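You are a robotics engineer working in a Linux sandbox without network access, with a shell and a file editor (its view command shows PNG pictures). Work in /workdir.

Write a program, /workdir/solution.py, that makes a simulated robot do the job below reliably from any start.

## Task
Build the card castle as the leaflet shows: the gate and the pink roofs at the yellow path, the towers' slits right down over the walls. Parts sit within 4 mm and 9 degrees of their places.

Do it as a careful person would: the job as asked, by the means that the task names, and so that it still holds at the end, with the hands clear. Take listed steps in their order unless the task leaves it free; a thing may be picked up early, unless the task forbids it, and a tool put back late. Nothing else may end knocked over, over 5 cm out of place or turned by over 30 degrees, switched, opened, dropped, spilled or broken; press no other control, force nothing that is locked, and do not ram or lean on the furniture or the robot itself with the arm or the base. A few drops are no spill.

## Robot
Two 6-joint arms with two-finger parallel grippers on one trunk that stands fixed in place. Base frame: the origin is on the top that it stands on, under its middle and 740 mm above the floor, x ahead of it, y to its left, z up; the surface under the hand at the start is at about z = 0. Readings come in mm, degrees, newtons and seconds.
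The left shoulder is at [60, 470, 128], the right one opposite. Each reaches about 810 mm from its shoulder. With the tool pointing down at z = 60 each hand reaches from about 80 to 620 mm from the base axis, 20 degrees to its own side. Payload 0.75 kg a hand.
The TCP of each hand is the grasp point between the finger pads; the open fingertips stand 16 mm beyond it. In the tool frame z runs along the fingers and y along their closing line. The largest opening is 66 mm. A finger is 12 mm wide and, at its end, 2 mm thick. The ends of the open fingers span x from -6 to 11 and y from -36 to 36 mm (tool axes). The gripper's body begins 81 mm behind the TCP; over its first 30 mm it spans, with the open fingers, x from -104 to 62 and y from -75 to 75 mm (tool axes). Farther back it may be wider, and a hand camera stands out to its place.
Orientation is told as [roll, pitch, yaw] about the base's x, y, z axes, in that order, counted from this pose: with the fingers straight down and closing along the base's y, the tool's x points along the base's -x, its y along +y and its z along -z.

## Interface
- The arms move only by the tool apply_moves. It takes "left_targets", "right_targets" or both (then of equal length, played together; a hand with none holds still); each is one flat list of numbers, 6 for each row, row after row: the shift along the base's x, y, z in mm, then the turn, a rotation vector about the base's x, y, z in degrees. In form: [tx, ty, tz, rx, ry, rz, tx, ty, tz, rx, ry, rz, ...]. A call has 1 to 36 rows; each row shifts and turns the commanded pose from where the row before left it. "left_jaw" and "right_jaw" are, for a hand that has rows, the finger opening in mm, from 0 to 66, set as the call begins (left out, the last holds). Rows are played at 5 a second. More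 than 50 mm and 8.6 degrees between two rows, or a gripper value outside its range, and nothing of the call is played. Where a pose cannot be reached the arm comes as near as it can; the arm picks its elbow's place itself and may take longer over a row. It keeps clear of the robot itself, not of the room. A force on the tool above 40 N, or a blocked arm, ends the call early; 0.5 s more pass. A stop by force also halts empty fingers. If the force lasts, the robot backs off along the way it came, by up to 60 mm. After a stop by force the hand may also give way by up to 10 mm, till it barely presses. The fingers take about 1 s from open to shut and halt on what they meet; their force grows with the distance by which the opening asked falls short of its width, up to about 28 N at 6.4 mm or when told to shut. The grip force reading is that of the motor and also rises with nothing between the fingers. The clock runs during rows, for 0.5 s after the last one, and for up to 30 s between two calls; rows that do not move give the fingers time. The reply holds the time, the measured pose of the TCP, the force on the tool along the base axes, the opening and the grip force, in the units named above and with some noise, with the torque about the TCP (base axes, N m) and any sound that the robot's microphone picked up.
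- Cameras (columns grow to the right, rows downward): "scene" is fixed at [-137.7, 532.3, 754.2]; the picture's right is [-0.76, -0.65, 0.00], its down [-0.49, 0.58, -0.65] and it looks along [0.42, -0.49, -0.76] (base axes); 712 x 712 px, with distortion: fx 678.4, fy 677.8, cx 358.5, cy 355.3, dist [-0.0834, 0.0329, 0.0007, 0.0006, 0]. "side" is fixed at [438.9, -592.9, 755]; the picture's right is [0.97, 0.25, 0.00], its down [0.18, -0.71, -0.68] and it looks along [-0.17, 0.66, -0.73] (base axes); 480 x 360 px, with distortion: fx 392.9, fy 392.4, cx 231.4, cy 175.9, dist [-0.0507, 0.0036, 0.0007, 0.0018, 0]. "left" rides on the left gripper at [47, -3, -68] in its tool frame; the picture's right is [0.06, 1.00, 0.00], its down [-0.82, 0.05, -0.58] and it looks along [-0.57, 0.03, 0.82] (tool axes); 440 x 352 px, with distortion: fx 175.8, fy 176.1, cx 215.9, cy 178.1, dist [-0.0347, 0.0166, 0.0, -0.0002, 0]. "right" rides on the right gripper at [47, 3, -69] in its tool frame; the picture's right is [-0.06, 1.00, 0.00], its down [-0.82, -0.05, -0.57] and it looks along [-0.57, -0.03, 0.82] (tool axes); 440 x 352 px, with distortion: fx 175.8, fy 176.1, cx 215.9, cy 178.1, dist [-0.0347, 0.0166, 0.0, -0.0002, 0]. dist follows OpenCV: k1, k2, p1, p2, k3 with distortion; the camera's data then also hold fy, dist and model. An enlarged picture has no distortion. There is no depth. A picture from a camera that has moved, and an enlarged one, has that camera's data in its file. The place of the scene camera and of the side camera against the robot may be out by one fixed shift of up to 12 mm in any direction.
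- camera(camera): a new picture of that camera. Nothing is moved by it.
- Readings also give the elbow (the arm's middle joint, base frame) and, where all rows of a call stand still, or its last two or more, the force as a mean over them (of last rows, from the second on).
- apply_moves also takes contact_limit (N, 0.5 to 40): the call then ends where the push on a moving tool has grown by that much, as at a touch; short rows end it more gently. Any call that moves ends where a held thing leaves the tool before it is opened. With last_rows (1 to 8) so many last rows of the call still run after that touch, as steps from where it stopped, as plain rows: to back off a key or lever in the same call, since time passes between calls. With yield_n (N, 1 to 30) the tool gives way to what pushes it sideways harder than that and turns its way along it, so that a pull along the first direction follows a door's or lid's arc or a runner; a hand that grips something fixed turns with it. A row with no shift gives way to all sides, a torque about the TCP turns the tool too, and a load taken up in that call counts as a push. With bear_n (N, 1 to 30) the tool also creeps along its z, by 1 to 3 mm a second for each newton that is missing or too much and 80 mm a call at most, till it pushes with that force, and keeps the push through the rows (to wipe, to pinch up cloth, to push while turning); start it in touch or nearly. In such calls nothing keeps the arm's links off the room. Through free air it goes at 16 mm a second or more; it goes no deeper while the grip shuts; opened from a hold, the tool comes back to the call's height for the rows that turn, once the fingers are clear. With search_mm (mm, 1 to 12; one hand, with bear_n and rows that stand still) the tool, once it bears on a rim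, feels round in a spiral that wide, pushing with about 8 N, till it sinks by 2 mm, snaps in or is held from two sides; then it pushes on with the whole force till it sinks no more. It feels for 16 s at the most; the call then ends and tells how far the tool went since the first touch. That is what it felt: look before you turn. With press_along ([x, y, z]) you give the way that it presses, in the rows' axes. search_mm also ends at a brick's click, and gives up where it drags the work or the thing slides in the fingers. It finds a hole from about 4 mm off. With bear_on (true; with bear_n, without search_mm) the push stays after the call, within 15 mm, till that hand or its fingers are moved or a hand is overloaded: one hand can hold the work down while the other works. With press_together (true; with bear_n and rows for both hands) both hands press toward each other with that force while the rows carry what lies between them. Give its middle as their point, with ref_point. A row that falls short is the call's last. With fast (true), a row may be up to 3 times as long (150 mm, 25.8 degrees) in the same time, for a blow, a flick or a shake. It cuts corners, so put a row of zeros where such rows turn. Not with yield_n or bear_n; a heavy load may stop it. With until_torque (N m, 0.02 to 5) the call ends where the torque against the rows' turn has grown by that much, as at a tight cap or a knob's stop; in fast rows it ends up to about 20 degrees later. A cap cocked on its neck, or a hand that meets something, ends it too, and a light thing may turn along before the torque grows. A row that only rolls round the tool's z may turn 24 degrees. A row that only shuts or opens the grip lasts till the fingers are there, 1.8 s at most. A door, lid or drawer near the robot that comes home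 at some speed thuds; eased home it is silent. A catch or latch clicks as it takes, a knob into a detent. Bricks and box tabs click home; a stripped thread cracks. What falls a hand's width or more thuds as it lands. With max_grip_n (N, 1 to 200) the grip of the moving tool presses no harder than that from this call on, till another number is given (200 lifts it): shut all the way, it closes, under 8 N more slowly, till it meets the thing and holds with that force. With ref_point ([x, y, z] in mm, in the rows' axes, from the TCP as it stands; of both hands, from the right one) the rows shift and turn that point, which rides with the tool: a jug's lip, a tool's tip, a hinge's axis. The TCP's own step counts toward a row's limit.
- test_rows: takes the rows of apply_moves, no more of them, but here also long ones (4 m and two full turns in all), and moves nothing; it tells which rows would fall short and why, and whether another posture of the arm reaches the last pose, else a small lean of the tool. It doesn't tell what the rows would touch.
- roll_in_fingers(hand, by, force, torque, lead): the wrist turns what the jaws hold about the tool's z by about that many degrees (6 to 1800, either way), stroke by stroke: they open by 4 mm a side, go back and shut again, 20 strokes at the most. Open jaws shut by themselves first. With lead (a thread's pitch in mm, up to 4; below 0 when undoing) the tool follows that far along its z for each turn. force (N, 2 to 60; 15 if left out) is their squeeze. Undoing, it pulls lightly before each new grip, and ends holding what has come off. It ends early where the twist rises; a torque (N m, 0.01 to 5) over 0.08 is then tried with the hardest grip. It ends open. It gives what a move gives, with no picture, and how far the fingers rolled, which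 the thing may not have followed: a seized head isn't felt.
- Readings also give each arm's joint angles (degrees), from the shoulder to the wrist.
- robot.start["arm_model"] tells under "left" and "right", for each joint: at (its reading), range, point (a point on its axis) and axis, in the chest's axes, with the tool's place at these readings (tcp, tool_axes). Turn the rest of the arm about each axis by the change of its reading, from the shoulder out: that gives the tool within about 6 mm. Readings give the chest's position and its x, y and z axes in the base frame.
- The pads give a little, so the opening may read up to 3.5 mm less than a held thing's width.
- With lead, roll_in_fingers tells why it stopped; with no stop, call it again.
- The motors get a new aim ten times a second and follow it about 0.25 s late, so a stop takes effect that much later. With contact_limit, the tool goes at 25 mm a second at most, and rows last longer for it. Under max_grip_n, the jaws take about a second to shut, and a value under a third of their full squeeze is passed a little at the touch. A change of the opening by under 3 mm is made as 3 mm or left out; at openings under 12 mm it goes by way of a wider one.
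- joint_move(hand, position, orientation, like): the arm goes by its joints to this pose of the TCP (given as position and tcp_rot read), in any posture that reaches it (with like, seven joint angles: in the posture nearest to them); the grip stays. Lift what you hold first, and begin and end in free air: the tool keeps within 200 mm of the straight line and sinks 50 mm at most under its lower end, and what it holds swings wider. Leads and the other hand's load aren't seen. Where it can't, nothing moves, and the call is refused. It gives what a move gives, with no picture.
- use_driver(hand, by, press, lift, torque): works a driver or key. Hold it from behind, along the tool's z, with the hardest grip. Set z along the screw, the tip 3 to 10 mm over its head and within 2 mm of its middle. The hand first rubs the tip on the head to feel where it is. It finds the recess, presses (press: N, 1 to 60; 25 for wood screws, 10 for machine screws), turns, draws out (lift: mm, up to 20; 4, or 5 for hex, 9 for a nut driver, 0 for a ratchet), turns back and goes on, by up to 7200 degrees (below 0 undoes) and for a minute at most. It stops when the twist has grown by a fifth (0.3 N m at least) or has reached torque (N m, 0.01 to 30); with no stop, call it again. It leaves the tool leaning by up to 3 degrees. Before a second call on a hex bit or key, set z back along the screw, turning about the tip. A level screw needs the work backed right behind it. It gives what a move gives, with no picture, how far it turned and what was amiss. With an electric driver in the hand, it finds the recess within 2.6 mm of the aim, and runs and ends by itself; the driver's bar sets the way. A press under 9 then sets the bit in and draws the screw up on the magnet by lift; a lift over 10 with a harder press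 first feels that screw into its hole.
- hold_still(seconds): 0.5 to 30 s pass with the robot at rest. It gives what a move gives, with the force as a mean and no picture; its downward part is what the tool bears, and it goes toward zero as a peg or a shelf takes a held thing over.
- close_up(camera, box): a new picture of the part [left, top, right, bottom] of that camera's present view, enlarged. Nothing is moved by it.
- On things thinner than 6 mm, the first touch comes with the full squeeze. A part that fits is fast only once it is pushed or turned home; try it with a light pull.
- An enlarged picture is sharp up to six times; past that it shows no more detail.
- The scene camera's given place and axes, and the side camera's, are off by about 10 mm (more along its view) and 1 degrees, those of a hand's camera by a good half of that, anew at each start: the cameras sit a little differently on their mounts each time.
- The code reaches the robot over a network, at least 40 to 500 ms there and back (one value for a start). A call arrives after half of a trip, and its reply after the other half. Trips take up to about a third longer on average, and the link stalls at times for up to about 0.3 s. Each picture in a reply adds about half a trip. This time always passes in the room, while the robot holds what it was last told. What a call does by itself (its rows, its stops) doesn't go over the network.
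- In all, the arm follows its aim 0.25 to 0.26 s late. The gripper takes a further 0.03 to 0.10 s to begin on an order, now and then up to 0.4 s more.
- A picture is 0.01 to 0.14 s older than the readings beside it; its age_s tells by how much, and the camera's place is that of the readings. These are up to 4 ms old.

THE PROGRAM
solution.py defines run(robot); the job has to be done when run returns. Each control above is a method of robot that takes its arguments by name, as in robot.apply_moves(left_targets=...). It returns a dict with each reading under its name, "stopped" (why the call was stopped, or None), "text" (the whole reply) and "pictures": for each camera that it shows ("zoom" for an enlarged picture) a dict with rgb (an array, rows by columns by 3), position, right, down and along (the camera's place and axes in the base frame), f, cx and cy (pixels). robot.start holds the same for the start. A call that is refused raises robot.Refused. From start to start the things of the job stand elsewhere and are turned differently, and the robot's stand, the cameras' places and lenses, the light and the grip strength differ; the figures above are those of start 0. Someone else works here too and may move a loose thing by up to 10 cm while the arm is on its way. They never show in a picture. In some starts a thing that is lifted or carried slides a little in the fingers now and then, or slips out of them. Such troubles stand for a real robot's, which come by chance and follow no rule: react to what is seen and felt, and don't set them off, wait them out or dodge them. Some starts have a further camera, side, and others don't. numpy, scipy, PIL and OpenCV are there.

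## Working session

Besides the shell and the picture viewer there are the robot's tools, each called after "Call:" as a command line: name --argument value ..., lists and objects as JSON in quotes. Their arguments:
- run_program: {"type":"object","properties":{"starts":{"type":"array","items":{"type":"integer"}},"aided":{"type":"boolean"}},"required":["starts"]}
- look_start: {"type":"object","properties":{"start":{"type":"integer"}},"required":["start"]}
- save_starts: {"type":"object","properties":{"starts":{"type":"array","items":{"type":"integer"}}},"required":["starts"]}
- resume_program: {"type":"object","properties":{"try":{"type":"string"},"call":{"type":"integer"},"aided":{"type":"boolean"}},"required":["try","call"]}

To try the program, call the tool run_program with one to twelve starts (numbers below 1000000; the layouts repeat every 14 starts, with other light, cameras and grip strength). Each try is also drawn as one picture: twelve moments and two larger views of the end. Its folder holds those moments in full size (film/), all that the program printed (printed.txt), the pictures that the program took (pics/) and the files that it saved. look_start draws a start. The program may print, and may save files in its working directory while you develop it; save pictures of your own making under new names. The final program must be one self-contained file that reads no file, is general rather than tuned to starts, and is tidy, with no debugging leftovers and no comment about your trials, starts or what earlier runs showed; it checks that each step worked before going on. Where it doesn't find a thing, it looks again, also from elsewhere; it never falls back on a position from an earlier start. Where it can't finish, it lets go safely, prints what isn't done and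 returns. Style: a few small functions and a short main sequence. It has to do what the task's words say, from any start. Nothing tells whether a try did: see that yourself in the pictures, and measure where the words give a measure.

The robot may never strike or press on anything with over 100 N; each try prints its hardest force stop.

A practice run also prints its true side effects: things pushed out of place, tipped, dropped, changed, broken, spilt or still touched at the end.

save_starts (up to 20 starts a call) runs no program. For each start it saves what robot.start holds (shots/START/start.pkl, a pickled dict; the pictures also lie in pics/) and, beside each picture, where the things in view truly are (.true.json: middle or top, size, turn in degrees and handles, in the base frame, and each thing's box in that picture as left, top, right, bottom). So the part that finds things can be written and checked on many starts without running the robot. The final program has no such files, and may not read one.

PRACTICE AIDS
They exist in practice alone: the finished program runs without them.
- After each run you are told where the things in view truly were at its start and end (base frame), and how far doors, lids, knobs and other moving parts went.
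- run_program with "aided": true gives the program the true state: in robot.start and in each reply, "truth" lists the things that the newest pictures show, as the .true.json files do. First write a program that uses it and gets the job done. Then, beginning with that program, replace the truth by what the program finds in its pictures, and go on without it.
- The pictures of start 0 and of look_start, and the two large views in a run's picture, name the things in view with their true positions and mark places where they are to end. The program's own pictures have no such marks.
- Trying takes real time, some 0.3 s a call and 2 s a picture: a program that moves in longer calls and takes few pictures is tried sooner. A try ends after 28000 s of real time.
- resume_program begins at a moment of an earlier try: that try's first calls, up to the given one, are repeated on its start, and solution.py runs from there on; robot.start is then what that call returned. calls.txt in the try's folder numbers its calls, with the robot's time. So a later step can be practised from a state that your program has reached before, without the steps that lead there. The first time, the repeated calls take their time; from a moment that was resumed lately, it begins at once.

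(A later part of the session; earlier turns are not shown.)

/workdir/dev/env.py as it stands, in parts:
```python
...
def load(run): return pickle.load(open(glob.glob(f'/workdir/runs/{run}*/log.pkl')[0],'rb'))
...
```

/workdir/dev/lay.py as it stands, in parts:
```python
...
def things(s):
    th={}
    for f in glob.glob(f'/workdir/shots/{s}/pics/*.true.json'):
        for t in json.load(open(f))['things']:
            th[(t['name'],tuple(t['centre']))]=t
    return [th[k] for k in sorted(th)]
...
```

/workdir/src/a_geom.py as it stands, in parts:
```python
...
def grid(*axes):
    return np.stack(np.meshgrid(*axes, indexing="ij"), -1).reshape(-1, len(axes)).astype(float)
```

```bash
cd /workdir; cat dev/mk.sh dev/hdr.py dev/x1.py dev/x3.py dev/env.py dev/shots.py dev/p1.py dev/lay.py
```

```text
#!/bin/bash
cd /workdir; cat src/*.py dev/hdr.py "$@" > solution.py; python3 -m py_compile solution.py && wc -l solution.py


import pickle, time as _time
np.set_printoptions(suppress=True, precision=2, linewidth=200)
_LOG = open("log.txt", "w")
_T0 = _time.time()
REC, START = [], []


def log(*a):
    print("%5.0f" % (_time.time() - _T0), *[round(float(x), 2) if isinstance(x, (float, np.floating)) else x for x in a], file=_LOG, flush=True)


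class Spy:
    def __init__(s, robot):
        s.robot, s.start, s.Refused, s.truth = robot, robot.start, robot.Refused, robot.start.get("truth")
        START.append(dict(robot.start))

    def __getattr__(s, name):
        def call(**kw):
            r = getattr(s.robot, name)(**kw)
            s.truth = r.get("truth") or s.truth
            REC.append((name, kw, r))
            return r
        return call


def dump(**kw):
    pickle.dump(dict(rec=REC, start=START[0], **kw), open("log.pkl", "wb"))


SURVEY = [([210, 400, 300], -90, (0, 0)), ([210, 290, 300], -90, (10, 0)), ([200, 300, 260], -180, (0, 0)), ([200, 150, 260], -180, (0, 0)),
          ([170, 0, 190], -180, (0, 25)), ([190, -20, 180], -90, (-25, 0)), ([210, 170, 290], -90, (10, 0)), ([140, 20, 180], 0, (0, 30)), ([190, -10, 180], 30, (-15, 10))]


def travel(arm, T):
    arm.follow([joint_angles(arm.side, T)] * 2)


def setup(robot):
    arms = [Arm(robot, n) for n in ("left", "right")]
    for arm in arms:
        p = arm.pose[:3, 3]
        arm.glide(shifted(arm.pose, [min(p[0], 330) - p[0], 0, max(0, 280 - p[2]) * (abs(p[1]) > 200)]), 40)
        travel(arm, pointing([280, 450 * arm.side, 300]))
    views = []
    for arm in arms:
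        s = arm.side
        for k, (p, turn, lean) in enumerate(SURVEY):
            travel(arm, pointing(np.multiply(p, [1, s, 1]), s * turn, (s * lean[0], lean[1], 0)))
            if k == 0:
                calibrate_camera(arm)
            views.append(arm.look())
        travel(arm, pointing([280, 450 * arm.side, 300]))
    base = calibrate_arms(arms, views)
    log("base", base[:3, 3], heading(base[:, 0]))
    return arms, views, base


def settle(arm, goal, tol=0.5, tries=8):
    errs = []
    for _ in range(tries):
        e = gap(arm.pose, goal)
        errs.append(round(float(np.hypot(*e[:2])), 1))
        if np.hypot(*e[:2]) < tol and abs(e[2]) < 2 * tol:
            break
        arm.glide(goal, 3)
    log("settle", errs, gap(arm.pose, goal))


TIP = np.array([3.5, 0, 16])


def grasp(point, closing, approach):
    R = np.array([np.cross(closing, approach), closing, approach]).T
    return frame(R, point - R @ TIP)


def true_things(robot, word):
    return [t for t in robot.truth if word in t["name"]]


def shot(tag, view, **kw):
    SHOTS.append(dict(tag=tag, pic=list(REC[-1][2]["pictures"].values())[0], pose=view.pose, hand=view.hand[0][1], opening=view.arm.opening, **kw))


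SHOTS = []


def run(robot):
    robot = Spy(robot)
    try:
        arms, views, base = setup(robot)
        L, R = arms
        tb = [t for t in robot.start["truth"] if t["name"] == "castle base"][0]
        fix = base @ inv(frame(tb["yaw"] * Z, [*tb["centre"][:2], 0]))
        walls = sorted([fix @ frame(t["yaw"] * Z, [*t["centre"][:2], 6]) for t in robot.start["truth"] if t["name"].endswith("wall")], key=lambda T: T[0, 3])
        W = walls[1]
        th = np.radians(35)
        G = grasp(np.array([0, 0, 58.0]), X, np.array([0, -np.sin(th), -np.cos(th)]))
        if (W @ G)[2, 0] > 0:
            G = G @ frame(180 * Z)
        log("leeway", L.leeway(W @ G), W @ G)
        travel(L, pointing([250, 300, 300], -180))
        travel(L, shifted(W @ G, 120 * Z))
        L.glide(shifted(W @ G, 40 * Z), jaw=39)
        v = L.look(apply(W, [0, 0, 35]), 130)
        f = fit_model([v], WALL, W, [4, 4, 2, 1, 1, 2], [(WALL, T) for T in walls if T is not W], reaches=(16, 8, 4, 3))
        log("wall", gap(W, f.pose), f.share, f.count); shot("wall", v, items=[("WALL", f.pose)])
        W = f.pose
        L.glide(shifted(W @ G, 12 * Z), 6); settle(L, shifted(W @ G, 10 * Z), 1.0)
        v = L.look(apply(W, [0, 0, 35]), 130)
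        f = fit_model([v], WALL, W, [4, 4, 2, 1, 1, 2], [(WALL, T) for T in walls if T is not walls[1]], reaches=(8, 4, 3))
        log("wall", gap(W, f.pose), f.share, f.count); shot("wall", v, items=[("WALL", f.pose)])
        W = f.pose
        for h in (7, 4, 1, 0):
            L.glide(shifted(W @ G, h * Z), 1.5); log("down", h, gap(L.pose, W @ G))
        shot("at", L.look(apply(W, [0, 0, 50]), 70), items=[])
        L.set_jaw(0, rows=8, max_grip_n=6); log("grip", L.opening, L.grip, REC[-1][2]["text"][-300:])
        shot("gripped", L.look(apply(W, [0, 0, 50]), 70), items=[])
        held = inv(L.pose) @ W
        L.glide(shifted(L.pose, 20 * Z), 3); L.glide(shifted(L.pose, 90 * Z)); log("lifted", L.opening, L.grip)
        goal = base @ frame(at=[0, -PITCH, FLOOR])
        if goal[:3, 0] @ W[:3, 0] < 0:
            goal = goal @ frame(180 * Z)
        v = L.look(apply(L.pose @ held, [0, 0, 30]), 130)
        f = fit_model([v], WALL, L.pose @ held, [3, 3, 3, 5, 5, 5], reaches=(16, 8, 4, 3))
        log("held", gap(L.pose @ held, f.pose), f.share, f.count); shot("held", v, items=[("WALL", f.pose)])
        held = inv(L.pose) @ f.pose
        L.glide(shifted(goal @ inv(held), 110 * Z), 25); L.glide(shifted(goal @ inv(held), 22 * Z))
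        v = L.look()
        f = fit_model([v], BASE, base, [3, 3, 3, 1, 1, 1], [(WALL, L.pose @ held)], reaches=(8, 4, 3))
        log("base", gap(base, f.pose), f.share, f.count); shot("base", v, items=[("BASE", f.pose)])
        goal = f.pose @ inv(base) @ goal
        v = L.look(apply(L.pose @ held, [0, 0, 20]), 130)
        f = fit_model([v], WALL, L.pose @ held, [3, 3, 3, 5, 5, 5], reaches=(8, 4, 3))
        log("held", gap(L.pose @ held, f.pose), f.share, f.count); shot("held", v, items=[("WALL", f.pose)])
        held = inv(L.pose) @ f.pose
        settle(L, shifted(goal @ inv(held), 12 * Z), 0.8)
        for h in (9, 6, 3, 0, -1):
            L.glide(shifted(goal @ inv(held), h * Z), 1.5); log("in", h, gap(L.pose @ held, goal), L.opening, L.grip)
        shot("in", L.look(apply(goal, [0, 0, 20]), 130), items=[])
        L.set_jaw(39); L.glide(shifted(L.pose, 15 * Z), 3); L.glide(shifted(L.pose, 60 * Z))
        shot("done", L.look(), items=[])
        log([t for t in robot.truth if "gate" in t["name"]], goal[:3, 3])
    except Exception:
        import traceback; log(traceback.format_exc())
    dump(shots=SHOTS)
import sys,glob,pickle,time
sys.path.insert(0,'/workdir/dev')
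for f in sorted(glob.glob('/workdir/src/*.py')): exec(compile(open(f).read(),f,'exec'))
import plot as PL
np.set_printoptions(suppress=True,precision=2,linewidth=190)
def log(*a): print(*[round(float(x),2) if isinstance(x,(float,np.floating)) else x for x in a])
def note(*a,**k): pass
def load(run): return pickle.load(open(glob.glob(f'/workdir/runs/{run}*/log.pkl')[0],'rb'))
class Replay:
    class Refused(Exception): pass
    def __init__(s,d,start): s.rec,s.k,s.start=d['rec'],0,start
    def __getattr__(s,name):
        def call(**kw):
            n,_,r=s.rec[s.k]; s.k+=1; assert n==name,(n,name,s.k); return r
        return call
def draw(view,rgb,items,scale=2,others=(),col=(255,0,0),im=None):
    if im is None: im=cv2.resize(rgb,None,fx=scale,fy=scale,interpolation=cv2.INTER_CUBIC)
    for solids,pose in items:
        P,out,i,o=outline(view,solids,pose,others)
        if len(P):
            for u in (view.project(apply(pose,P))+.5)*scale-.5: cv2.circle(im,(int(round(u[0]*16)),int(round(u[1]*16))),12,col,-1,cv2.LINE_AA,4)
    return im
exec(open('/workdir/dev/env.py').read())
d=load(sys.argv[1]); S=d['shots']
sel=range(len(S)) if len(sys.argv)<3 else eval(sys.argv[2])
sc=float(sys.argv[3]) if len(sys.argv)>3 else 1.2
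ims=[]
for k in sel:
    s=S[k]; v=View(s['pic'],s['pose']); v.hand=[(finger_model(s['opening'],.8),s['hand'])]
    im=draw(v,s['pic']['rgb'],[(globals()[n],T) for n,T in s['items']],sc); cv2.putText(im,f"{k} {s['tag']}",(5,15),0,.5,(255,255,0),1); ims.append(im)
PL.grid(ims,int(sys.argv[4]) if len(sys.argv)>4 else 3,'/tmp/a.png')
exec(open('/workdir/dev/env.py').read()); import lay
def world(s):
    tb=Table(); st=pickle.load(open(f'shots/{s}/start.pkl','rb'))
    class R: start=st
    arms=[Arm(R,n) for n in('left','right')]
    for t in lay.things(s):
        n,c=t['name'],np.array(t['centre']); K={'castle wall':WALL,'gate wall':WALL,'slit tower':TOWER,'blue tower roof':BLUE,'pink tower roof':PINK}.get(n)
        if n=='castle base': tb.base=frame(t['yaw']*Z,c*[1,1,0])
        if 'leaflet' in n: tb.fixed.append(apply(frame(at=[c[0]-96,c[1],0]),skin(LEAFLET,8)))
        if K and t['tilt']<30: tb.parts.append(Part(K,frame(t['yaw']*Z,c-K.top/2*Z),n[0]=='g'))
    return tb,arms
for s in range(14):
    tb,arms=world(s); P=castle_places(tb.base); out=[]; t0=time.time()
    for K,gate,idx in((WALL,True,[0]),(WALL,False,[1,2,3]),(TOWER,False,[4,5,6,7]),(BLUE,False,[10,11]),(PINK,False,[8,9])):
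        idx=list(idx)
        while True:
            parts=[p for p in tb.parts if p.kind is K and p.gate==gate and p.place is None]
            if not parts: break
            M={(p,i):plan_move(tb,arms,p,P[i]@K.alike) for p in parts for i in idx}
            c=lambda k:M[k].cost if M[k] else 50
            perm=min(itertools.permutations(idx,len(parts)),key=lambda q:sum(c(k) for k in zip(parts,q)))
            k=min(zip(parts,perm),key=c); m=M[k]
            out.append(f"{k[1]}:{m.arm.name[0]}{m.cost:.1f}/{np.degrees(np.arctan2(m.grasp[2,0],-m.grasp[2,2])):.0f}" if m else f"{k[1]}:NONE")
            k[0].pose,k[0].place=P[k[1]],k[1]; idx.remove(k[1])
    print(s,' '.join(out),round(time.time()-t0,1))
import json,glob,sys
def things(s):
    th={}
    for f in glob.glob(f'/workdir/shots/{s}/pics/*.true.json'):
        for t in json.load(open(f))['things']:
            th[(t['name'],tuple(t['centre']))]=t
    return [th[k] for k in sorted(th)]
if __name__=='__main__':
  ab={'blue tower roof':'B','pink tower roof':'P','castle base':'BASE','castle wall':'w','gate wall':'g','slit tower':'T','tower board':'TB','wall board':'WB'}
  for s in range(14):
    o=[]
    for t in things(s):
        n=ab.get(t['name'],t['name'][:4]); c=t['centre']
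        o.append(f"{n}({c[0]:.0f},{c[1]:.0f}"+(f",y{t['yaw']:.0f}" if n in('BASE','g','WB','TB') else '')+(f",t{t['tilt']:.0f}" if t['tilt']>2 else '')+')')
    print(s,' '.join(o))
```

View /workdir/start0/pics/000_scene.png

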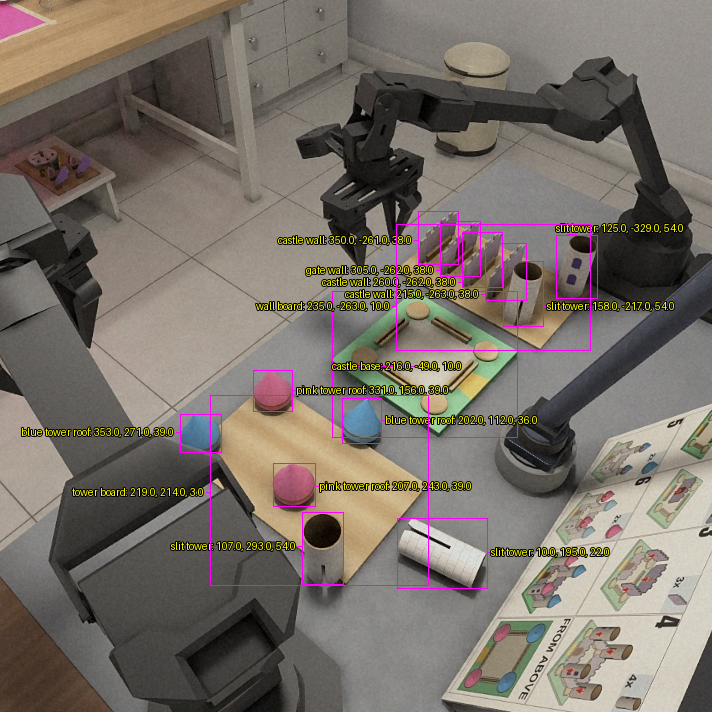

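```bash
cd /workdir; python3 dev/lay.py; python3 dev/p1.py; python3 - <<'E'
import sys; sys.path.insert(0,'dev'); import lay
for t in lay.things(2): print(t)
E
ls runs runs/012_start3 shots/2 shots/2/pics; cat dev/plot.py dev/pf.py
```

```text
0 B(202,112,t13) B(353,271) BASE(216,-49,y-91) w(215,-263) w(260,-262) w(350,-261) g(305,-262,y91) P(207,243) P(331,156) T(10,195,t90) T(107,293) T(125,-329) T(158,-217) TB(219,214,y92) WB(235,-263,y91)
1 B(28,-286) B(133,-218) BASE(210,-4,y-92) cast(443,-105) w(10,200) w(100,200) w(145,200) coin(330,-695) g(55,200,y-90) P(44,-201) P(153,-305) T(239,270) T(257,141) T(307,-313,t58) T(309,-152,t90) TB(125,-260,y-101)
2 B(25,-323) B(129,-187) BASE(160,-30,y-90) cast(438,-56) w(-4,220) w(85,212) w(130,208) coin(330,-695) g(40,216,y-95) P(7,-214) P(135,-324) T(138,78,t75) T(211,-174) T(211,283) T(318,-292,t90) TB(110,-258,y-89)
3 B(26,-288) B(152,-215) BASE(201,-26,y-92) cast(443,-65) w(-1,220) w(89,216) w(134,214) coin(330,-695) g(44,218,y-93) P(36,-179) P(142,-301) T(201,281) T(209,144) T(248,-195) T(273,-325) TB(147,-258,y-97)
4 B(2,-288) B(125,-120,t21) BASE(182,39,y-89) w(-10,262) w(80,255) w(125,252) coin(330,-645) g(35,258,y-94) P(3,-152) P(117,-260) T(160,359,t9) T(186,-257) T(232,218) T(244,-189) TB(122,-217,y-96)
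5 B(-8,-290) B(125,-167) BASE(166,21,y-87) cast(470,-90) w(10,251) w(99,259) w(144,263) coin(330,-645) g(54,255,y-85) P(13,-168) P(136,-308,t17) T(189,336) T(195,246) T(217,-368,t90) T(320,-85,t90) TB(125,-210,y-90)
6 B(16,-285,t17) B(153,-163) BASE(166,26,y-90) w(29,265) w(119,264) w(164,264) coin(330,-645) g(74,264,y-90) P(20,-148) P(140,-248) T(209,192) T(217,312) T(256,-259) T(258,-146) TB(147,-205,y-98) WB(144,264,y-90)
7 B(171,227) B(284,319) BASE(192,28,y79) w(155,-200) w(200,-200) w(290,-200) g(245,-200,y90) P(178,326) P(299,231) T(-42,274,t90) T(37,-135) T(43,233) T(101,-330) TB(173,270,y88) WB(175,-200,y90)
8 B(-17,-288,t17) B(143,-200) BASE(169,-32,y-93) w(32,182) w(122,187) w(167,189) coin(330,-695) g(77,184,y-87) P(6,-196) P(166,-272) T(216,168) T(235,-191) T(236,327) T(248,-318) TB(137,-263,y-93) WB(147,188,y-87)
9 B(-17,-263,t18) B(150,-190) BASE(181,2,y-93) w(42,208) w(132,213) w(177,215) coin(330,-645) g(87,210,y-87) P(21,-141) P(136,-275) T(198,372) T(213,-270) T(265,186) T(275,-210) TB(143,-232,y-99) WB(157,214,y-87)
10 B(14,-282) B(148,-222) BASE(184,-7,y-91) cast(461,-93) w(42,218) w(132,211) w(177,208) g(87,215,y-94) P(0,-174,t20) P(145,-345) T(217,152) T(224,-122,t78) T(226,-305) T(236,273) TB(144,-264,y-95) WB(157,210,y-94)
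11 B(2,-330) B(105,-212) BASE(173,-42,y85) w(-7,201) w(83,202) w(128,202) coin(330,-695) g(38,201,y-90) P(7,-256) P(104,-298) T(168,-290) T(190,285) T(204,160) T(212,-204) TB(104,-255,y-91) WB(108,202,y-90)
12 B(4,-257) B(125,-167) BASE(160,20,y-90) cast(432,4) w(6,235) w(95,243) w(140,247) coin(330,-645) g(51,239,y-85) P(44,-112,t17) P(125,-253) T(198,-82,t75) T(227,173) T(228,409,t90) T(251,-370,t90) TB(125,-210,y-90)
13 B(3,-309) B(134,-193) BASE(184,-36,y-91) cast(509,-66) w(11,210) w(101,206) w(146,204) coin(330,-695) g(56,208,y-92) P(22,-195) P(134,-275) T(212,-214) T(219,276) T(255,-325) T(360,99,t90) TB(135,-256,y-88)
0 0:r0.0/-20 1:r0.0/-20 2:r0.0/-20 3:r0.0/-20 7:l0.0/-20 6:r0.0/-20 5:r0.0/-20 11:l0.0/-20 10:l0.3/-30 8:l0.0/-20 9:l0.5/-35 1.2
1 0:l0.2/-30 3:l0.0/-20 2:l0.1/-15 1:l0.7/-40 4:l0.0/-20 7:l0.0/-20 10:r0.0/-20 11:r0.1/-25 9:r0.0/-20 8:r0.1/-30 0.9
2 0:l0.6/-35 3:l0.3/-35 2:l0.6/-15 1:l4.9/-45 6:r0.0/-20 7:l0.0/-20 11:r0.0/-20 10:r0.1/-30 9:r0.0/-25 8:r0.7/-40 0.9
3 0:l0.3/-30 3:l0.0/-20 2:l0.5/-10 1:l1.1/-45 4:l0.0/-20 7:l0.0/-20 5:r0.0/-20 6:r0.0/-20 11:r0.0/-20 10:r0.1/-30 9:r0.0/-20 8:r0.3/-35 1.5
4 0:l0.1/-30 3:l0.0/-20 2:l0.0/-20 1:l1.4/-40 4:l0.0/-20 7:l0.0/-20 6:r0.0/-20 5:r0.0/-25 10:r0.0/-20 11:r0.3/-35 9:r0.0/-25 8:r1.7/-45 1.4
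5 0:l0.1/-30 3:l0.0/-20 2:l0.6/-5 1:l1.9/-35 6:l0.0/-20 7:l0.0/-20 10:r0.0/-20 11:r0.7/-40 9:r0.0/-25 8:r1.1/-45 1.1
6 0:l0.1/-30 3:l0.0/-20 2:l0.5/-10 1:l1.6/-30 7:l0.0/-20 6:r0.0/-20 4:l0.0/-25 5:r0.1/-30 10:r0.0/-20 11:r0.1/-30 9:r0.1/-30 8:r1.1/-45 2.7
7 0:r0.4/-10 2:r0.2/-25 3:r0.8/-35 1:r1.5/-25 4:r0.0/-20 6:l0.1/-30 5:r0.7/-40 10:l0.0/-20 11:l0.1/-30 9:l0.0/-20 8:l0.0/-20 1.7
8 0:l0.5/-35 3:l0.0/-20 2:l0.9/-5 1:l2.4/-40 6:r0.0/-20 7:l0.0/-20 4:l0.0/-25 5:r0.0/-25 11:r0.0/-20 10:r0.7/-40 9:r0.0/-25 8:r0.8/-40 1.3
9 0:l0.1/-30 3:l0.0/-20 2:l0.3/-10 1:l0.7/-40 7:l0.0/-20 4:l0.0/-20 6:r0.0/-20 5:r0.0/-25 10:r0.0/-20 11:r1.1/-45 9:r0.0/-25 8:r1.1/-45 2.7
10 0:l0.1/-30 3:l0.0/-20 2:l0.3/-10 1:l1.0/-40 4:l0.0/-20 5:r0.0/-20 7:l0.0/-20 10:r0.0/-20 11:r0.1/-30 9:r0.2/-20 8:r1.1/-45 2.4
11 0:NONE 1:l0.0/-20 2:l0.7/-35 3:l2.8/-50 4:r0.0/-20 5:l0.0/-20 6:l0.0/-25 7:r0.0/-25 11:r0.0/-25 10:NONE 9:r0.0/-20 8:r0.3/-35 3.3
12 0:l0.3/-35 3:l0.0/-20 2:l0.0/-20 1:l2.2/-40 6:l0.0/-20 10:r0.0/-20 11:r0.3/-35 9:r0.1/-30 8:r1.2/-45 0.9
13 0:l0.3/-30 3:l0.0/-20 2:l1.0/-5 1:l2.0/-45 5:r0.0/-20 7:l0.0/-20 6:r0.0/-20 11:r0.0/-20 10:r1.0/-40 9:r0.0/-20 8:r0.4/-35 1.6
{'name': 'blue tower roof', 'centre': [25.0, -323.0, 39.0], 'size': [52.0, 52.0, 65.0], 'yaw': 20.0, 'tilt': 0, 'foot_top_z': [6.0, 71.0]}
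{'name': 'blue tower roof', 'centre': [129.0, -187.0, 39.0], 'size': [52.0, 52.0, 65.0], 'yaw': -76.0, 'tilt': 0, 'foot_top_z': [6.0, 71.0]}
{'name': 'castle base', 'centre': [160.0, -30.0, 10.0], 'size': [200.0, 200.0, 20.0], 'yaw': -90.0, 'tilt': 0, 'foot_top_z': [0.0, 20.0]}
{'name': 'castle leaflet', 'centre': [438.0, -56.0, 133.0], 'size': [420.0, 193.0, 265.0], 'yaw': -83.0, 'tilt': 0, 'foot_top_z': [0.0, 265.0], 'box': [-14, 70, 55, 167]}
{'name': 'castle wall', 'centre': [-4.0, 220.0, 38.0], 'size': [106.0, 3.0, 64.0], 'yaw': -95.0, 'tilt': 0, 'foot_top_z': [6.0, 70.0]}
{'name': 'castle wall', 'centre': [85.0, 212.0, 38.0], 'size': [106.0, 3.0, 64.0], 'yaw': -95.0, 'tilt': 0, 'foot_top_z': [6.0, 70.0]}
{'name': 'castle wall', 'centre': [130.0, 208.0, 38.0], 'size': [106.0, 3.0, 64.0], 'yaw': -95.0, 'tilt': 0, 'foot_top_z': [6.0, 70.0]}
{'name': 'coin chute', 'centre': [330.0, -695.0, 46.0], 'size': [284.0, 48.0, 92.0], 'yaw': 180.0, 'tilt': 0, 'foot_top_z': [0.0, 92.0]}
{'name': 'gate wall', 'centre': [40.0, 216.0, 38.0], 'size': [106.0, 3.0, 64.0], 'yaw': -95.0, 'tilt': 0, 'foot_top_z': [6.0, 70.0]}
{'name': 'pink tower roof', 'centre': [7.0, -214.0, 39.0], 'size': [52.0, 52.0, 65.0], 'yaw': 101.0, 'tilt': 0, 'foot_top_z': [6.0, 71.0]}
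{'name': 'pink tower roof', 'centre': [135.0, -324.0, 39.0], 'size': [52.0, 52.0, 65.0], 'yaw': 130.0, 'tilt': 0, 'foot_top_z': [6.0, 71.0]}
{'name': 'slit tower', 'centre': [138.0, 78.0, 33.0], 'size': [44.0, 44.0, 95.0], 'yaw': -8.0, 'tilt': 75, 'foot_top_z': [-6.0, 72.0]}
{'name': 'slit tower', 'centre': [211.0, -174.0, 54.0], 'size': [44.0, 44.0, 95.0], 'yaw': -111.0, 'tilt': 0, 'foot_top_z': [6.0, 101.0]}
{'name': 'slit tower', 'centre': [211.0, 283.0, 54.0], 'size': [44.0, 44.0, 95.0], 'yaw': -130.0, 'tilt': 0, 'foot_top_z': [6.0, 101.0]}
{'name': 'slit tower', 'centre': [318.0, -292.0, 22.0], 'size': [44.0, 44.0, 95.0], 'yaw': -86.0, 'tilt': 90, 'foot_top_z': [-9.0, 53.0]}
{'name': 'tower board', 'centre': [110.0, -258.0, 3.0], 'size': [170.0, 280.0, 6.0], 'yaw': -89.0, 'tilt': 0, 'foot_top_z': [0.0, 6.0]}
runs:
002_start1
003_start3
004_start0
004_start3
004_start6
005_start3
006_start3
007_start3
008_start3
009_start0
009_start1
009_start10
009_start12
009_start2
009_start4
010_start3
011_start3
012_start3

runs/012_start3:
calls.txt
film
film.png
log.pkl
log.txt
pics
printed.txt
solution.py

shots/2:
pics
start.pkl

shots/2/pics:
000_left.json
000_left.png
000_left.true.json
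000_right.json
000_right.png
000_right.true.json
000_scene.json
000_scene.png
000_scene.true.json
000_side.json
000_side.png
000_side.true.json
import numpy as np, cv2
def plot(series,size=(420,300),title='',lines=True):
    im=np.full((size[1],size[0],3),255,np.uint8)
    xs=np.concatenate([np.array(s[0],float) for s in series]); ys=np.concatenate([np.array(s[1],float) for s in series])
    x0,x1,y0,y1=xs.min(),xs.max()+1e-9,ys.min(),ys.max()+1e-9
    f=lambda x,y:(int(45+(x-x0)/(x1-x0)*(size[0]-55)),int(size[1]-25-(y-y0)/(y1-y0)*(size[1]-45)))
    for t in np.linspace(0,1,5):
        cv2.line(im,f(x0,y0+t*(y1-y0)),f(x1,y0+t*(y1-y0)),(225,225,225)); cv2.line(im,f(x0+t*(x1-x0),y0),f(x0+t*(x1-x0),y1),(225,225,225))
        cv2.putText(im,'%.2f'%(y0+t*(y1-y0)),(0,f(x0,y0+t*(y1-y0))[1]+4),0,.36,(0,0,0)); cv2.putText(im,'%.2f'%(x0+t*(x1-x0)),(f(x0+t*(x1-x0),y0)[0]-22,size[1]-8),0,.36,(0,0,0))
    cols=[(200,0,0),(0,0,220),(0,150,0),(200,0,200),(0,150,200),(0,0,0)]
    for k,s in enumerate(series):
        pts=[f(x,y) for x,y in zip(s[0],s[1])]
        for a in pts: cv2.circle(im,a,2,cols[k%6],-1)
        if lines:
            for a,b in zip(pts,pts[1:]): cv2.line(im,a,b,cols[k%6],1,cv2.LINE_AA)
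    cv2.putText(im,title,(50,13),0,.45,(0,0,0))
    return im
def grid(ims,cols,out):
    h=max(i.shape[0] for i in ims); w=max(i.shape[1] for i in ims)
    m=np.zeros((h*((len(ims)+cols-1)//cols),w*cols,3),np.uint8)
    for k,i in enumerate(ims): m[k//cols*h:k//cols*h+i.shape[0],k%cols*w:k%cols*w+i.shape[1]]=i
    cv2.imwrite(out,m[...,::-1])
from scipy.spatial import cKDTree
def fit_params(fn,P,free,items,reach=3,its=3,doubt=(30,30,30,8,8,8)):
    """items: list of [view,pose]"""
    P=dict(P)
    for it in range(its):
        S=fn(**P); alts=[]
        for k in free:
            e=np.concatenate([s.edges for s in fn(**{**P,k:P[k]+.01})]); alts.append((cKDTree(e[:,0]),e))
        H=np.eye(len(free))*1.; g=np.zeros(len(free)); rr=[]
        for item in items:
            v,pose=item[:2]; oth=item[2] if len(item)>2 else ()
            item[1]=pose=fit_model([v],S,pose,doubt,oth,reaches=(reach,reach)).pose
            pts,out,i,o=outline(v,S,pose,oth); W=apply(pose,pts); px=v.project(W)
            off,mer=edge_offsets(v,px,out,i,o,reach); w=mer/(1+(off/.7)**2)**2; b=np.arange(len(w)),w.argmax(1); off,w=off[b],w[b]
            Jp=pixel_rates(v,W,out,pose[:3,3]); J=[]
            for tree,e in alts:
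                k=tree.query(pts)[1]; d=e[k,0]-pts; d-=e[k,1]*(d*e[k,1]).sum(1)[:,None]; d[np.linalg.norm(d,axis=1)>.04]=0
                J.append(((d/.01)@pose[:3,:3].T*Jp[:,:3]).sum(1))
            J=np.array(J).T; A=Jp.T@(Jp*w[:,None])+np.diag(1/np.square(doubt,dtype=float)); B=Jp.T@(J*w[:,None])
            H+=J.T@(J*w[:,None])-B.T@np.linalg.solve(A,B); g+=J.T@(w*off)-B.T@np.linalg.solve(A,Jp.T@(w*off)); rr+=list(off[w>.2])
        d=np.linalg.solve(H,g)
        for k,x in zip(free,d): P[k]=round(P[k]+float(x),3)
        print({k:P[k] for k in free},'med',np.median(np.abs(rr)).round(3),len(rr))
    return P
def log_of(run):
    d=pickle.load(open(f'/workdir/runs/{run}/log.pkl','rb'))
    return (d['log'],d.get('truth')) if isinstance(d,dict) else (d,None)
```

```bash
cd /workdir; python3 - <<'E'
import pickle
st=pickle.load(open('shots/3/start.pkl','rb'))
for n in ('left','right'):
    m=st['arm_model'][n]
    for k,v in m.items():
        if isinstance(v,list) and isinstance(v[0],dict):
            for j in v: print(n,j)
        else: print(n,k,v)
print(st.keys())
E
cat dev/k.py | head -70; grep -h "short\|reach" runs/00[2-5]*/printed.txt | cut -c1-300 | head -20
```

```text
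left at [0.18, -2.96, 0.0, 82.98, -0.07, 100.81, -0.05]
left range [[-175.0, 175.0], [-104.0, 70.0], [0.0, 0.0], [2.0, 178.0], [-175.0, 175.0], [-105.0, 126.0], [-175.0, 175.0]]
left point [[60.0, 470.0, -48.0], [60.0, 470.0, 0.0], [60.0, 470.0, 0.0], [104.0, 469.9, 302.7], [301.0, 469.2, 337.3], [399.5, 468.9, 354.7], [397.9, 469.0, 249.9]]
left axis [[0.0, 0.0, -1.0], [0.0032, 1.0, 0.0], [0.0, 0.0, 0.0], [0.0032, 1.0, 0.0], [-0.9849, 0.0032, -0.1732], [0.003, 1.0, 0.0013], [0.0145, -0.0013, 0.9999]]
left slides [False, False, False, False, False, False, False]
left tcp [396.6, 469.2, 154.9]
left tool_axes [[-0.9999, 0.0031, 0.0137], [0.0031, 1.0, 0.0013], [-0.0137, 0.0013, -0.9999]]
right at [10.27, -24.78, 0.0, 102.67, -0.05, 102.79, 10.13]
right range [[-175.0, 175.0], [-104.0, 70.0], [0.0, 0.0], [2.0, 178.0], [-175.0, 175.0], [-105.0, 126.0], [-175.0, 175.0]]
right point [[60.0, -470.0, -48.0], [60.0, -470.0, 0.0], [60.0, -470.0, 0.0], [-10.5, -482.8, 297.4], [181.9, -447.9, 339.3], [278.1, -430.5, 360.3], [276.9, -430.8, 255.6]]
right axis [[0.0, 0.0, 1.0], [-0.1782, 0.984, 0.0], [0.0, 0.0, 0.0], [-0.1782, 0.984, 0.0], [0.9621, 0.1742, 0.2098], [-0.178, 0.984, -0.0008], [-0.0115, -0.0029, -0.9999]]
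right slides [False, False, False, False, False, False, False]
right tcp [275.9, -431.1, 160.6]
right tool_axes [[-0.9999, -0.0013, 0.0107], [-0.0013, 1.0, -0.0029], [-0.0107, -0.0029, -0.9999]]
dict_keys(['stopped', 'text', 'time', 'left_position', 'left_tcp_rot', 'left_force', 'left_moment', 'left_gripper_width', 'left_grip_force', 'left_joint angles', 'left_elbow', 'right_position', 'right_tcp_rot', 'right_force', 'right_moment', 'right_gripper_width', 'right_grip_force', 'right_joint angles', 'right_elbow', 'chest position', 'chest axes', 'pictures', 'arm_model'])
import numpy as np, pickle
from scipy.spatial.transform import Rotation as Ro
SIDE={'left':1,'right':-1}
UPPER,BEND,FORE,HAND=305.9,11.24,300.0,199.8
def rot(v): 
    return Ro.from_rotvec(v,degrees=True).as_matrix()
def rx(a): return rot([a,0,0])
def ry(a): return rot([0,a,0])
def rz(a): return rot([0,0,a])
def frame(R=np.eye(3),p=(0,0,0)):
    T=np.eye(4); T[:3,:3]=R; T[:3,3]=p; return T
def inv(T): return frame(T[:3,:3].T,-T[:3,:3].T@T[:3,3])
def rv(R): return Ro.from_matrix(R[:3,:3]).as_rotvec(degrees=True)
DOWN=np.diag([-1.,1,-1])
def shoulder(h): return np.array([60.,470*SIDE[h],128])
def fk(h,q):
    A=rz(q[0]); F=A@ry(q[1]+q[2]); R=F@rz(q[3])@ry(q[4])@rz(q[5])
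    return frame(R,shoulder(h)+UPPER*(A@ry(q[1]+BEND))[:,2]+FORE*F[:,2]+HAND*R[:,2])
def ik(h,T):
    w=T[:3,3]-HAND*T[:3,2]-shoulder(h); d=np.linalg.norm(w)
    if d>UPPER+FORE-0.01: return None
    a=np.degrees(np.arctan2(w[1],w[0])); el=np.degrees(np.arctan2(np.hypot(w[0],w[1]),w[2]))
    b=el-np.degrees(np.arccos((UPPER**2+d*d-FORE**2)/(2*UPPER*d)))-BEND
    f=el+np.degrees(np.arccos((FORE**2+d*d-UPPER**2)/(2*FORE*d)))
    r,p,s=Ro.from_matrix((rz(a)@ry(f)).T@T[:3,:3]).as_euler('ZYZ',degrees=True)
    return np.array([a,b,f-b,r,p,s])
def read_pose(r,h): return frame(Ro.from_euler('xyz',r[h+'_tcp_rot'],degrees=True).as_matrix()@DOWN,r[h+'_position'])
def read_q(r,h):
    q=np.delete(r[h+'_joint angles'],2); s=-SIDE[h]
    return q*[s,1,1,s,1,s]
def down(p,yaw=0,tilt=(0,0,0)): return frame(rot(tilt)@rz(yaw)@DOWN,p)
class Arm:
    def __init__(s,robot,h,log):
        s.robot,s.h,s.r,s.log=robot,h,robot.start,log; s.cmd=read_pose(s.r,h)
    def play(s,poses,jaw=None,**kw):
        while poses:
            rows=[]
            for T in poses[:36]:
                rows+=list(T[:3,3]-s.cmd[:3,3])+list(rv(T[:3,:3]@s.cmd[:3,:3].T)); s.cmd=T
            poses=poses[36:]
            if jaw is not None: kw[s.h+'_jaw']=jaw
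            s.r=s.robot.apply_moves(**{s.h+'_targets':rows},**kw)
            s.log.append(dict(kind='move',hand=s.h,cmd=s.cmd,read={k:v for k,v in s.r.items() if k not in('pictures',)}))
            if s.r['stopped'] or 'out of reach' in s.r['text']:
                print('STOP',s.r['stopped'],[l for l in s.r['text'].split('\n') if 'out of reach' in l]); s.cmd=read_pose(s.r,s.h); return False
        return True
    def go(s,T,step=40,rest=1,**kw):
        q0,q1=ik(s.h,s.cmd),ik(s.h,T)
        if q1 is None: print('unreachable',T[:3,3]); return False
        ts=np.linspace(0,1,21); Rs=[fk(s.h,q0+(q1-q0)*t)[:3,:3] for t in ts]
        turn=max(np.linalg.norm(rv(a@b.T)) for a,b in zip(Rs,Rs[1:]))*20
        n=int(max(1,np.ceil(turn/8),np.ceil(np.linalg.norm(T[:3,3]-s.cmd[:3,3])/step)))
        return s.play([frame(fk(s.h,q0+(q1-q0)*t)[:3,:3],s.cmd[:3,3]*(1-t)+T[:3,3]*t) for t in np.arange(1,n+1)/n]+[T]*rest,**kw)
    def snap(s,tag,box=None,cam=None):
        cam=cam or s.h
        q=s.robot.camera(camera=cam) if box is None else s.robot.close_up(camera=cam,box=box)
        pic=dict(list(q['pictures'].values())[0])
        s.log.append(dict(kind='pic',hand=s.h,cam=cam,tag=tag,read={k:v for k,v in s.r.items() if k not in('pictures',)},cmd=s.cmd,pic=pic,truth=q.get('truth')))
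        return pic
def project(pic,P):
    c=(np.array(P,float)-pic['position'])@np.array([pic['right'],pic['down'],pic['along']]).T
    return c[...,:2]/c[...,2:]*pic['f']+[pic['cx'],pic['cy']]
left hand would fall short: row 1 (row 1: the arm is stretched; short by 101.0 mm and 0.0 degrees; no clear posture reaches the last pose from here)
{'stopped': None, 'text': "left hand would fall short: row 1 (row 1: the arm would meet the robot's body; short by 167.0 mm and 0.0 degrees; no clear posture reaches the last pose from here)", 'left hand would fall short': "row 1 (row 1: the arm would meet the robot's body; short by 167.0 mm and 0.0
left hand out of reach, approached as far as the arm can: row 5 (row 5: the arm would meet the other arm; short by 23.0 mm and 1.0 degrees)
left hand out of reach, approached as far as the arm can: row 4 (row 4: the arm would meet the other arm; short by 2.0 mm and 5.0 degrees)
left hand out of reach, approached as far as the arm can: row 1 (row 1: the arm would meet the other arm; short by 3.0 mm and 7.0 degrees)
left hand out of reach, approached as far as the arm can: row 1 (row 1: the arm would meet the other arm; short by 9.0 mm and 7.0 degrees)
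left hand out of reach, approached as far as the arm can: row 1 (row 1: the arm would meet the other arm; short by 2.0 mm and 7.0 degrees)
left hand out of reach, approached as far as the arm can: row 7 (row 7: the arm would meet the other arm; short by 6.0 mm and 7.0 degrees)
left hand out of reach, approached as far as the arm can: row 4 (row 4: the arm would meet the robot's body; short by 24.0 mm and 1.0 degrees)
right hand out of reach, approached as far as the arm can: row 3 (row 3: the arm would meet the robot's body; short by 7.0 mm and 8.0 degrees)
right hand out of reach, approached as far as the arm can: row 1 (row 1: the arm would meet the robot's body; short by 5.0 mm and 7.0 degrees)
```

```bash
cd /workdir; python3 - <<'E'
import cv2,sys; sys.path.insert(0,'dev'); import plot as PL
ims=[]
for s in range(14):
    im=cv2.imread(f'shots/{s}/pics/000_scene.png')[...,::-1]; im=cv2.resize(im,(400,400),interpolation=cv2.INTER_AREA).copy(); cv2.putText(im,str(s),(5,20),0,.7,(255,255,0),2); ims.append(im)
PL.grid(ims,5,'/tmp/a.png')
E
```

```text
(no output)
```

View /tmp/a.png

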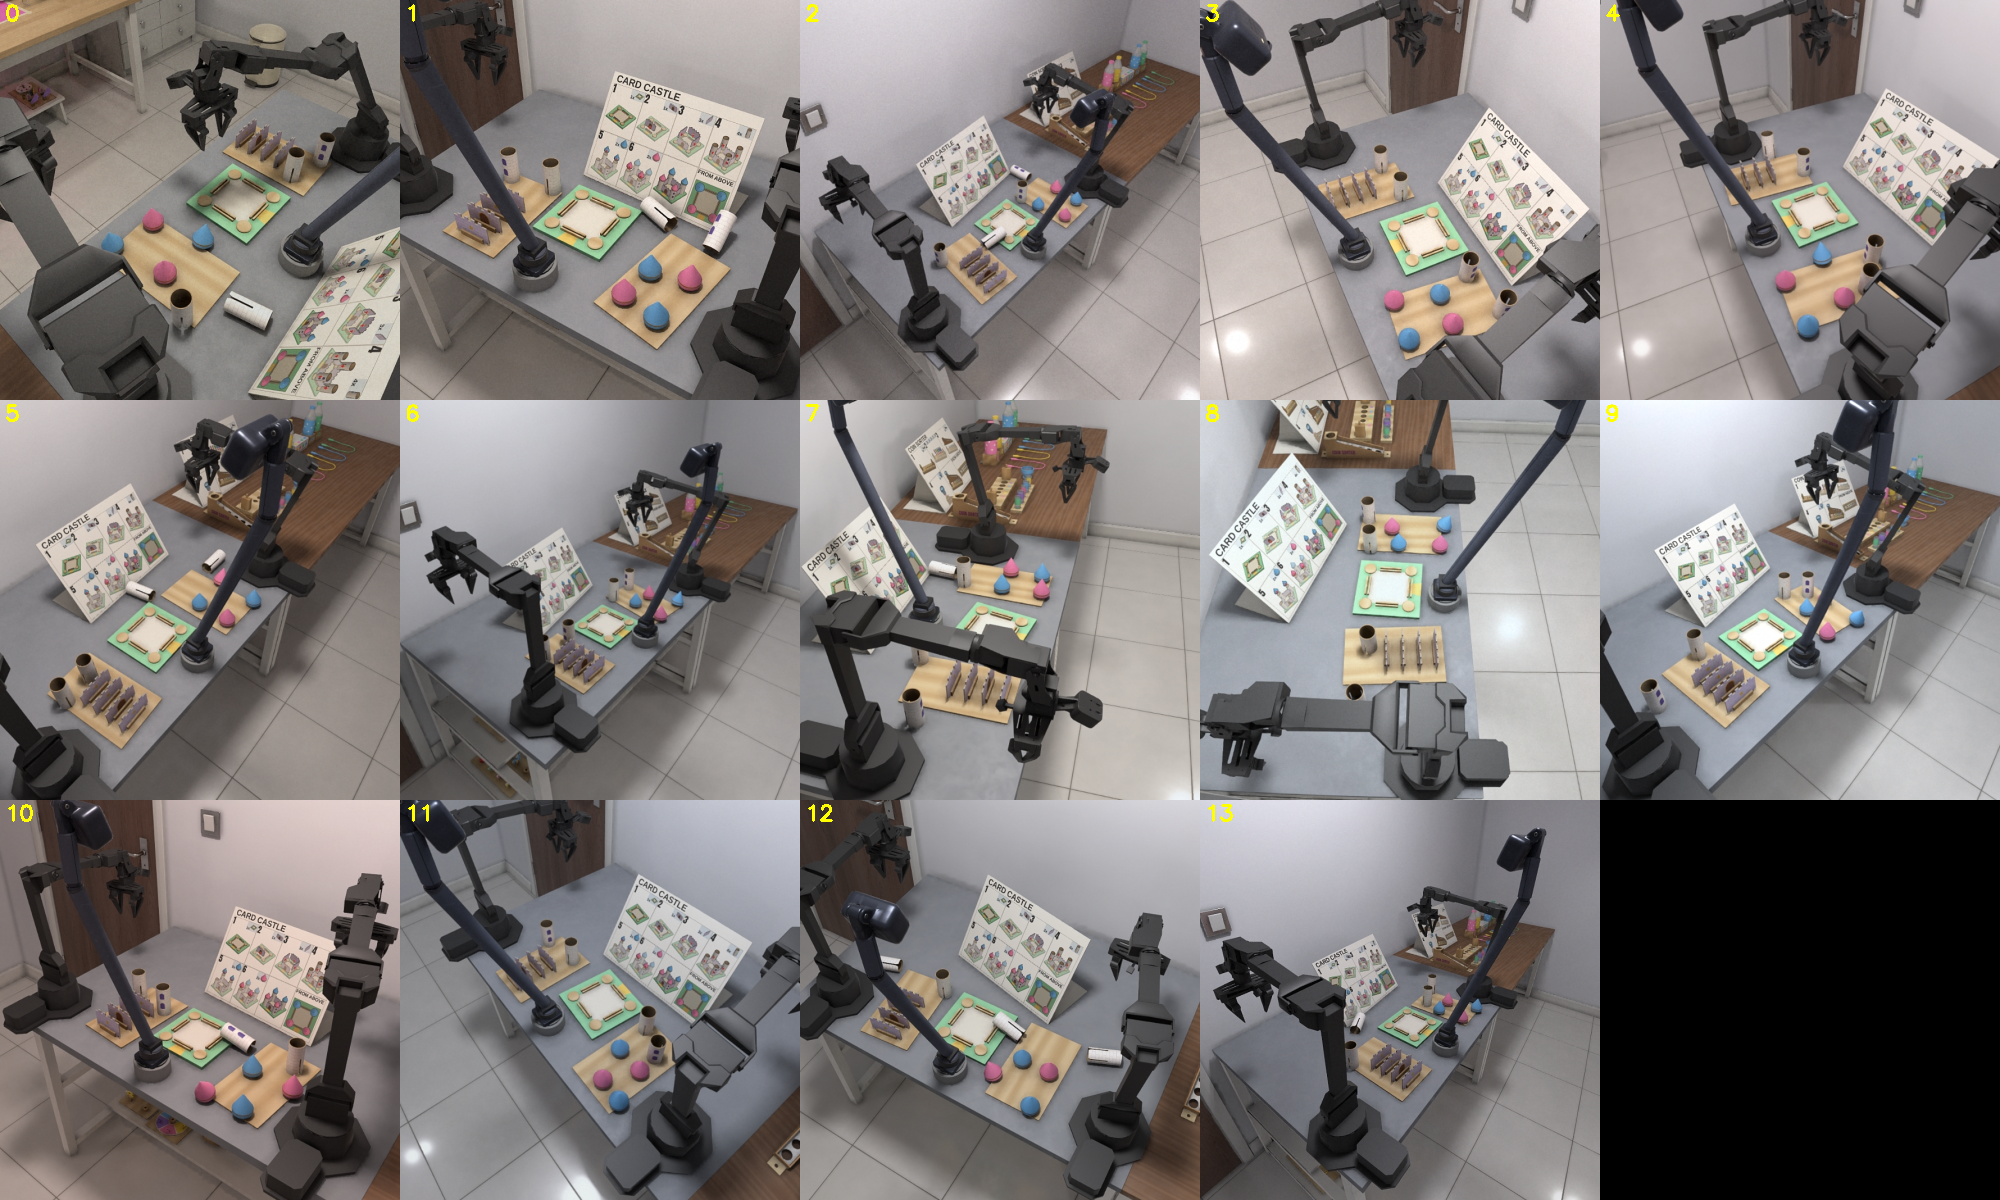

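```bash
cd /workdir; cat > dev/sv.py <<'E'
exec(open('/workdir/dev/env.py').read())
d=load(sys.argv[1]); ims=[]
for n,kw,r in d['rec']:
    if n=='camera': ims.append(list(r['pictures'].values())[0]['rgb'].copy())
ims=ims[:int(sys.argv[2])]
for k,i in enumerate(ims): cv2.putText(i,str(k),(5,20),0,.6,(255,255,0),2)
PL.grid([cv2.resize(i,None,fx=.8,fy=.8,interpolation=cv2.INTER_AREA) for i in ims],5,'/tmp/a.png')
E
python3 dev/sv.py 012 18; cat runs/012_start3/log.txt | cut -c1-250 | head -12
```

```text
    4 fingers left [ 3.48  1.47 -2.55  0.11  0.13  0.32] 0.99 161
    5 fingers left [ 3.79  1.44 -3.32  0.16  0.22  0.37] 0.98 123
   18 fingers right [-6.11 -1.72 11.42  0.06 -0.4  -0.1 ] 0.98 164
   19 fingers right [-6.11 -1.71 11.42  0.2  -0.44  0.09] 1.0 146
   37 calibration 18 18 [-0.2 -0.1 -0.1  0.4 -1.8 -1.9 -0.1 -0.2  0.   0.1 -0.  -0.   0.3  0.4 -0.3 -0.9 -2.5 -1.1  0.3  0.3 -0.1 -0.2  0.2 -0.   7.  -6.2  0.   2.4] [0.7 0.7 0.4 0.2 0.3 0.4 0.3 0.6 0.4 0.2 0.6 0.4 0.7 0.5 0.7 1.  0.4 0.3]
   37 base [207.94 -25.57   0.02] -91.88
   37 leeway 9.49 [[  0.82  -0.05  -0.57  56.75]
 [ -0.04  -1.     0.03 217.79]
 [ -0.57   0.    -0.82  79.13]
 [  0.     0.     0.     1.  ]]
   41 wall [0.83 0.94 0.57 0.2  0.05 0.26] 0.8 204
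   42 settle [1.0, 0.2] [ 0.13 -0.09  1.82  0.1   0.07  0.03]
```

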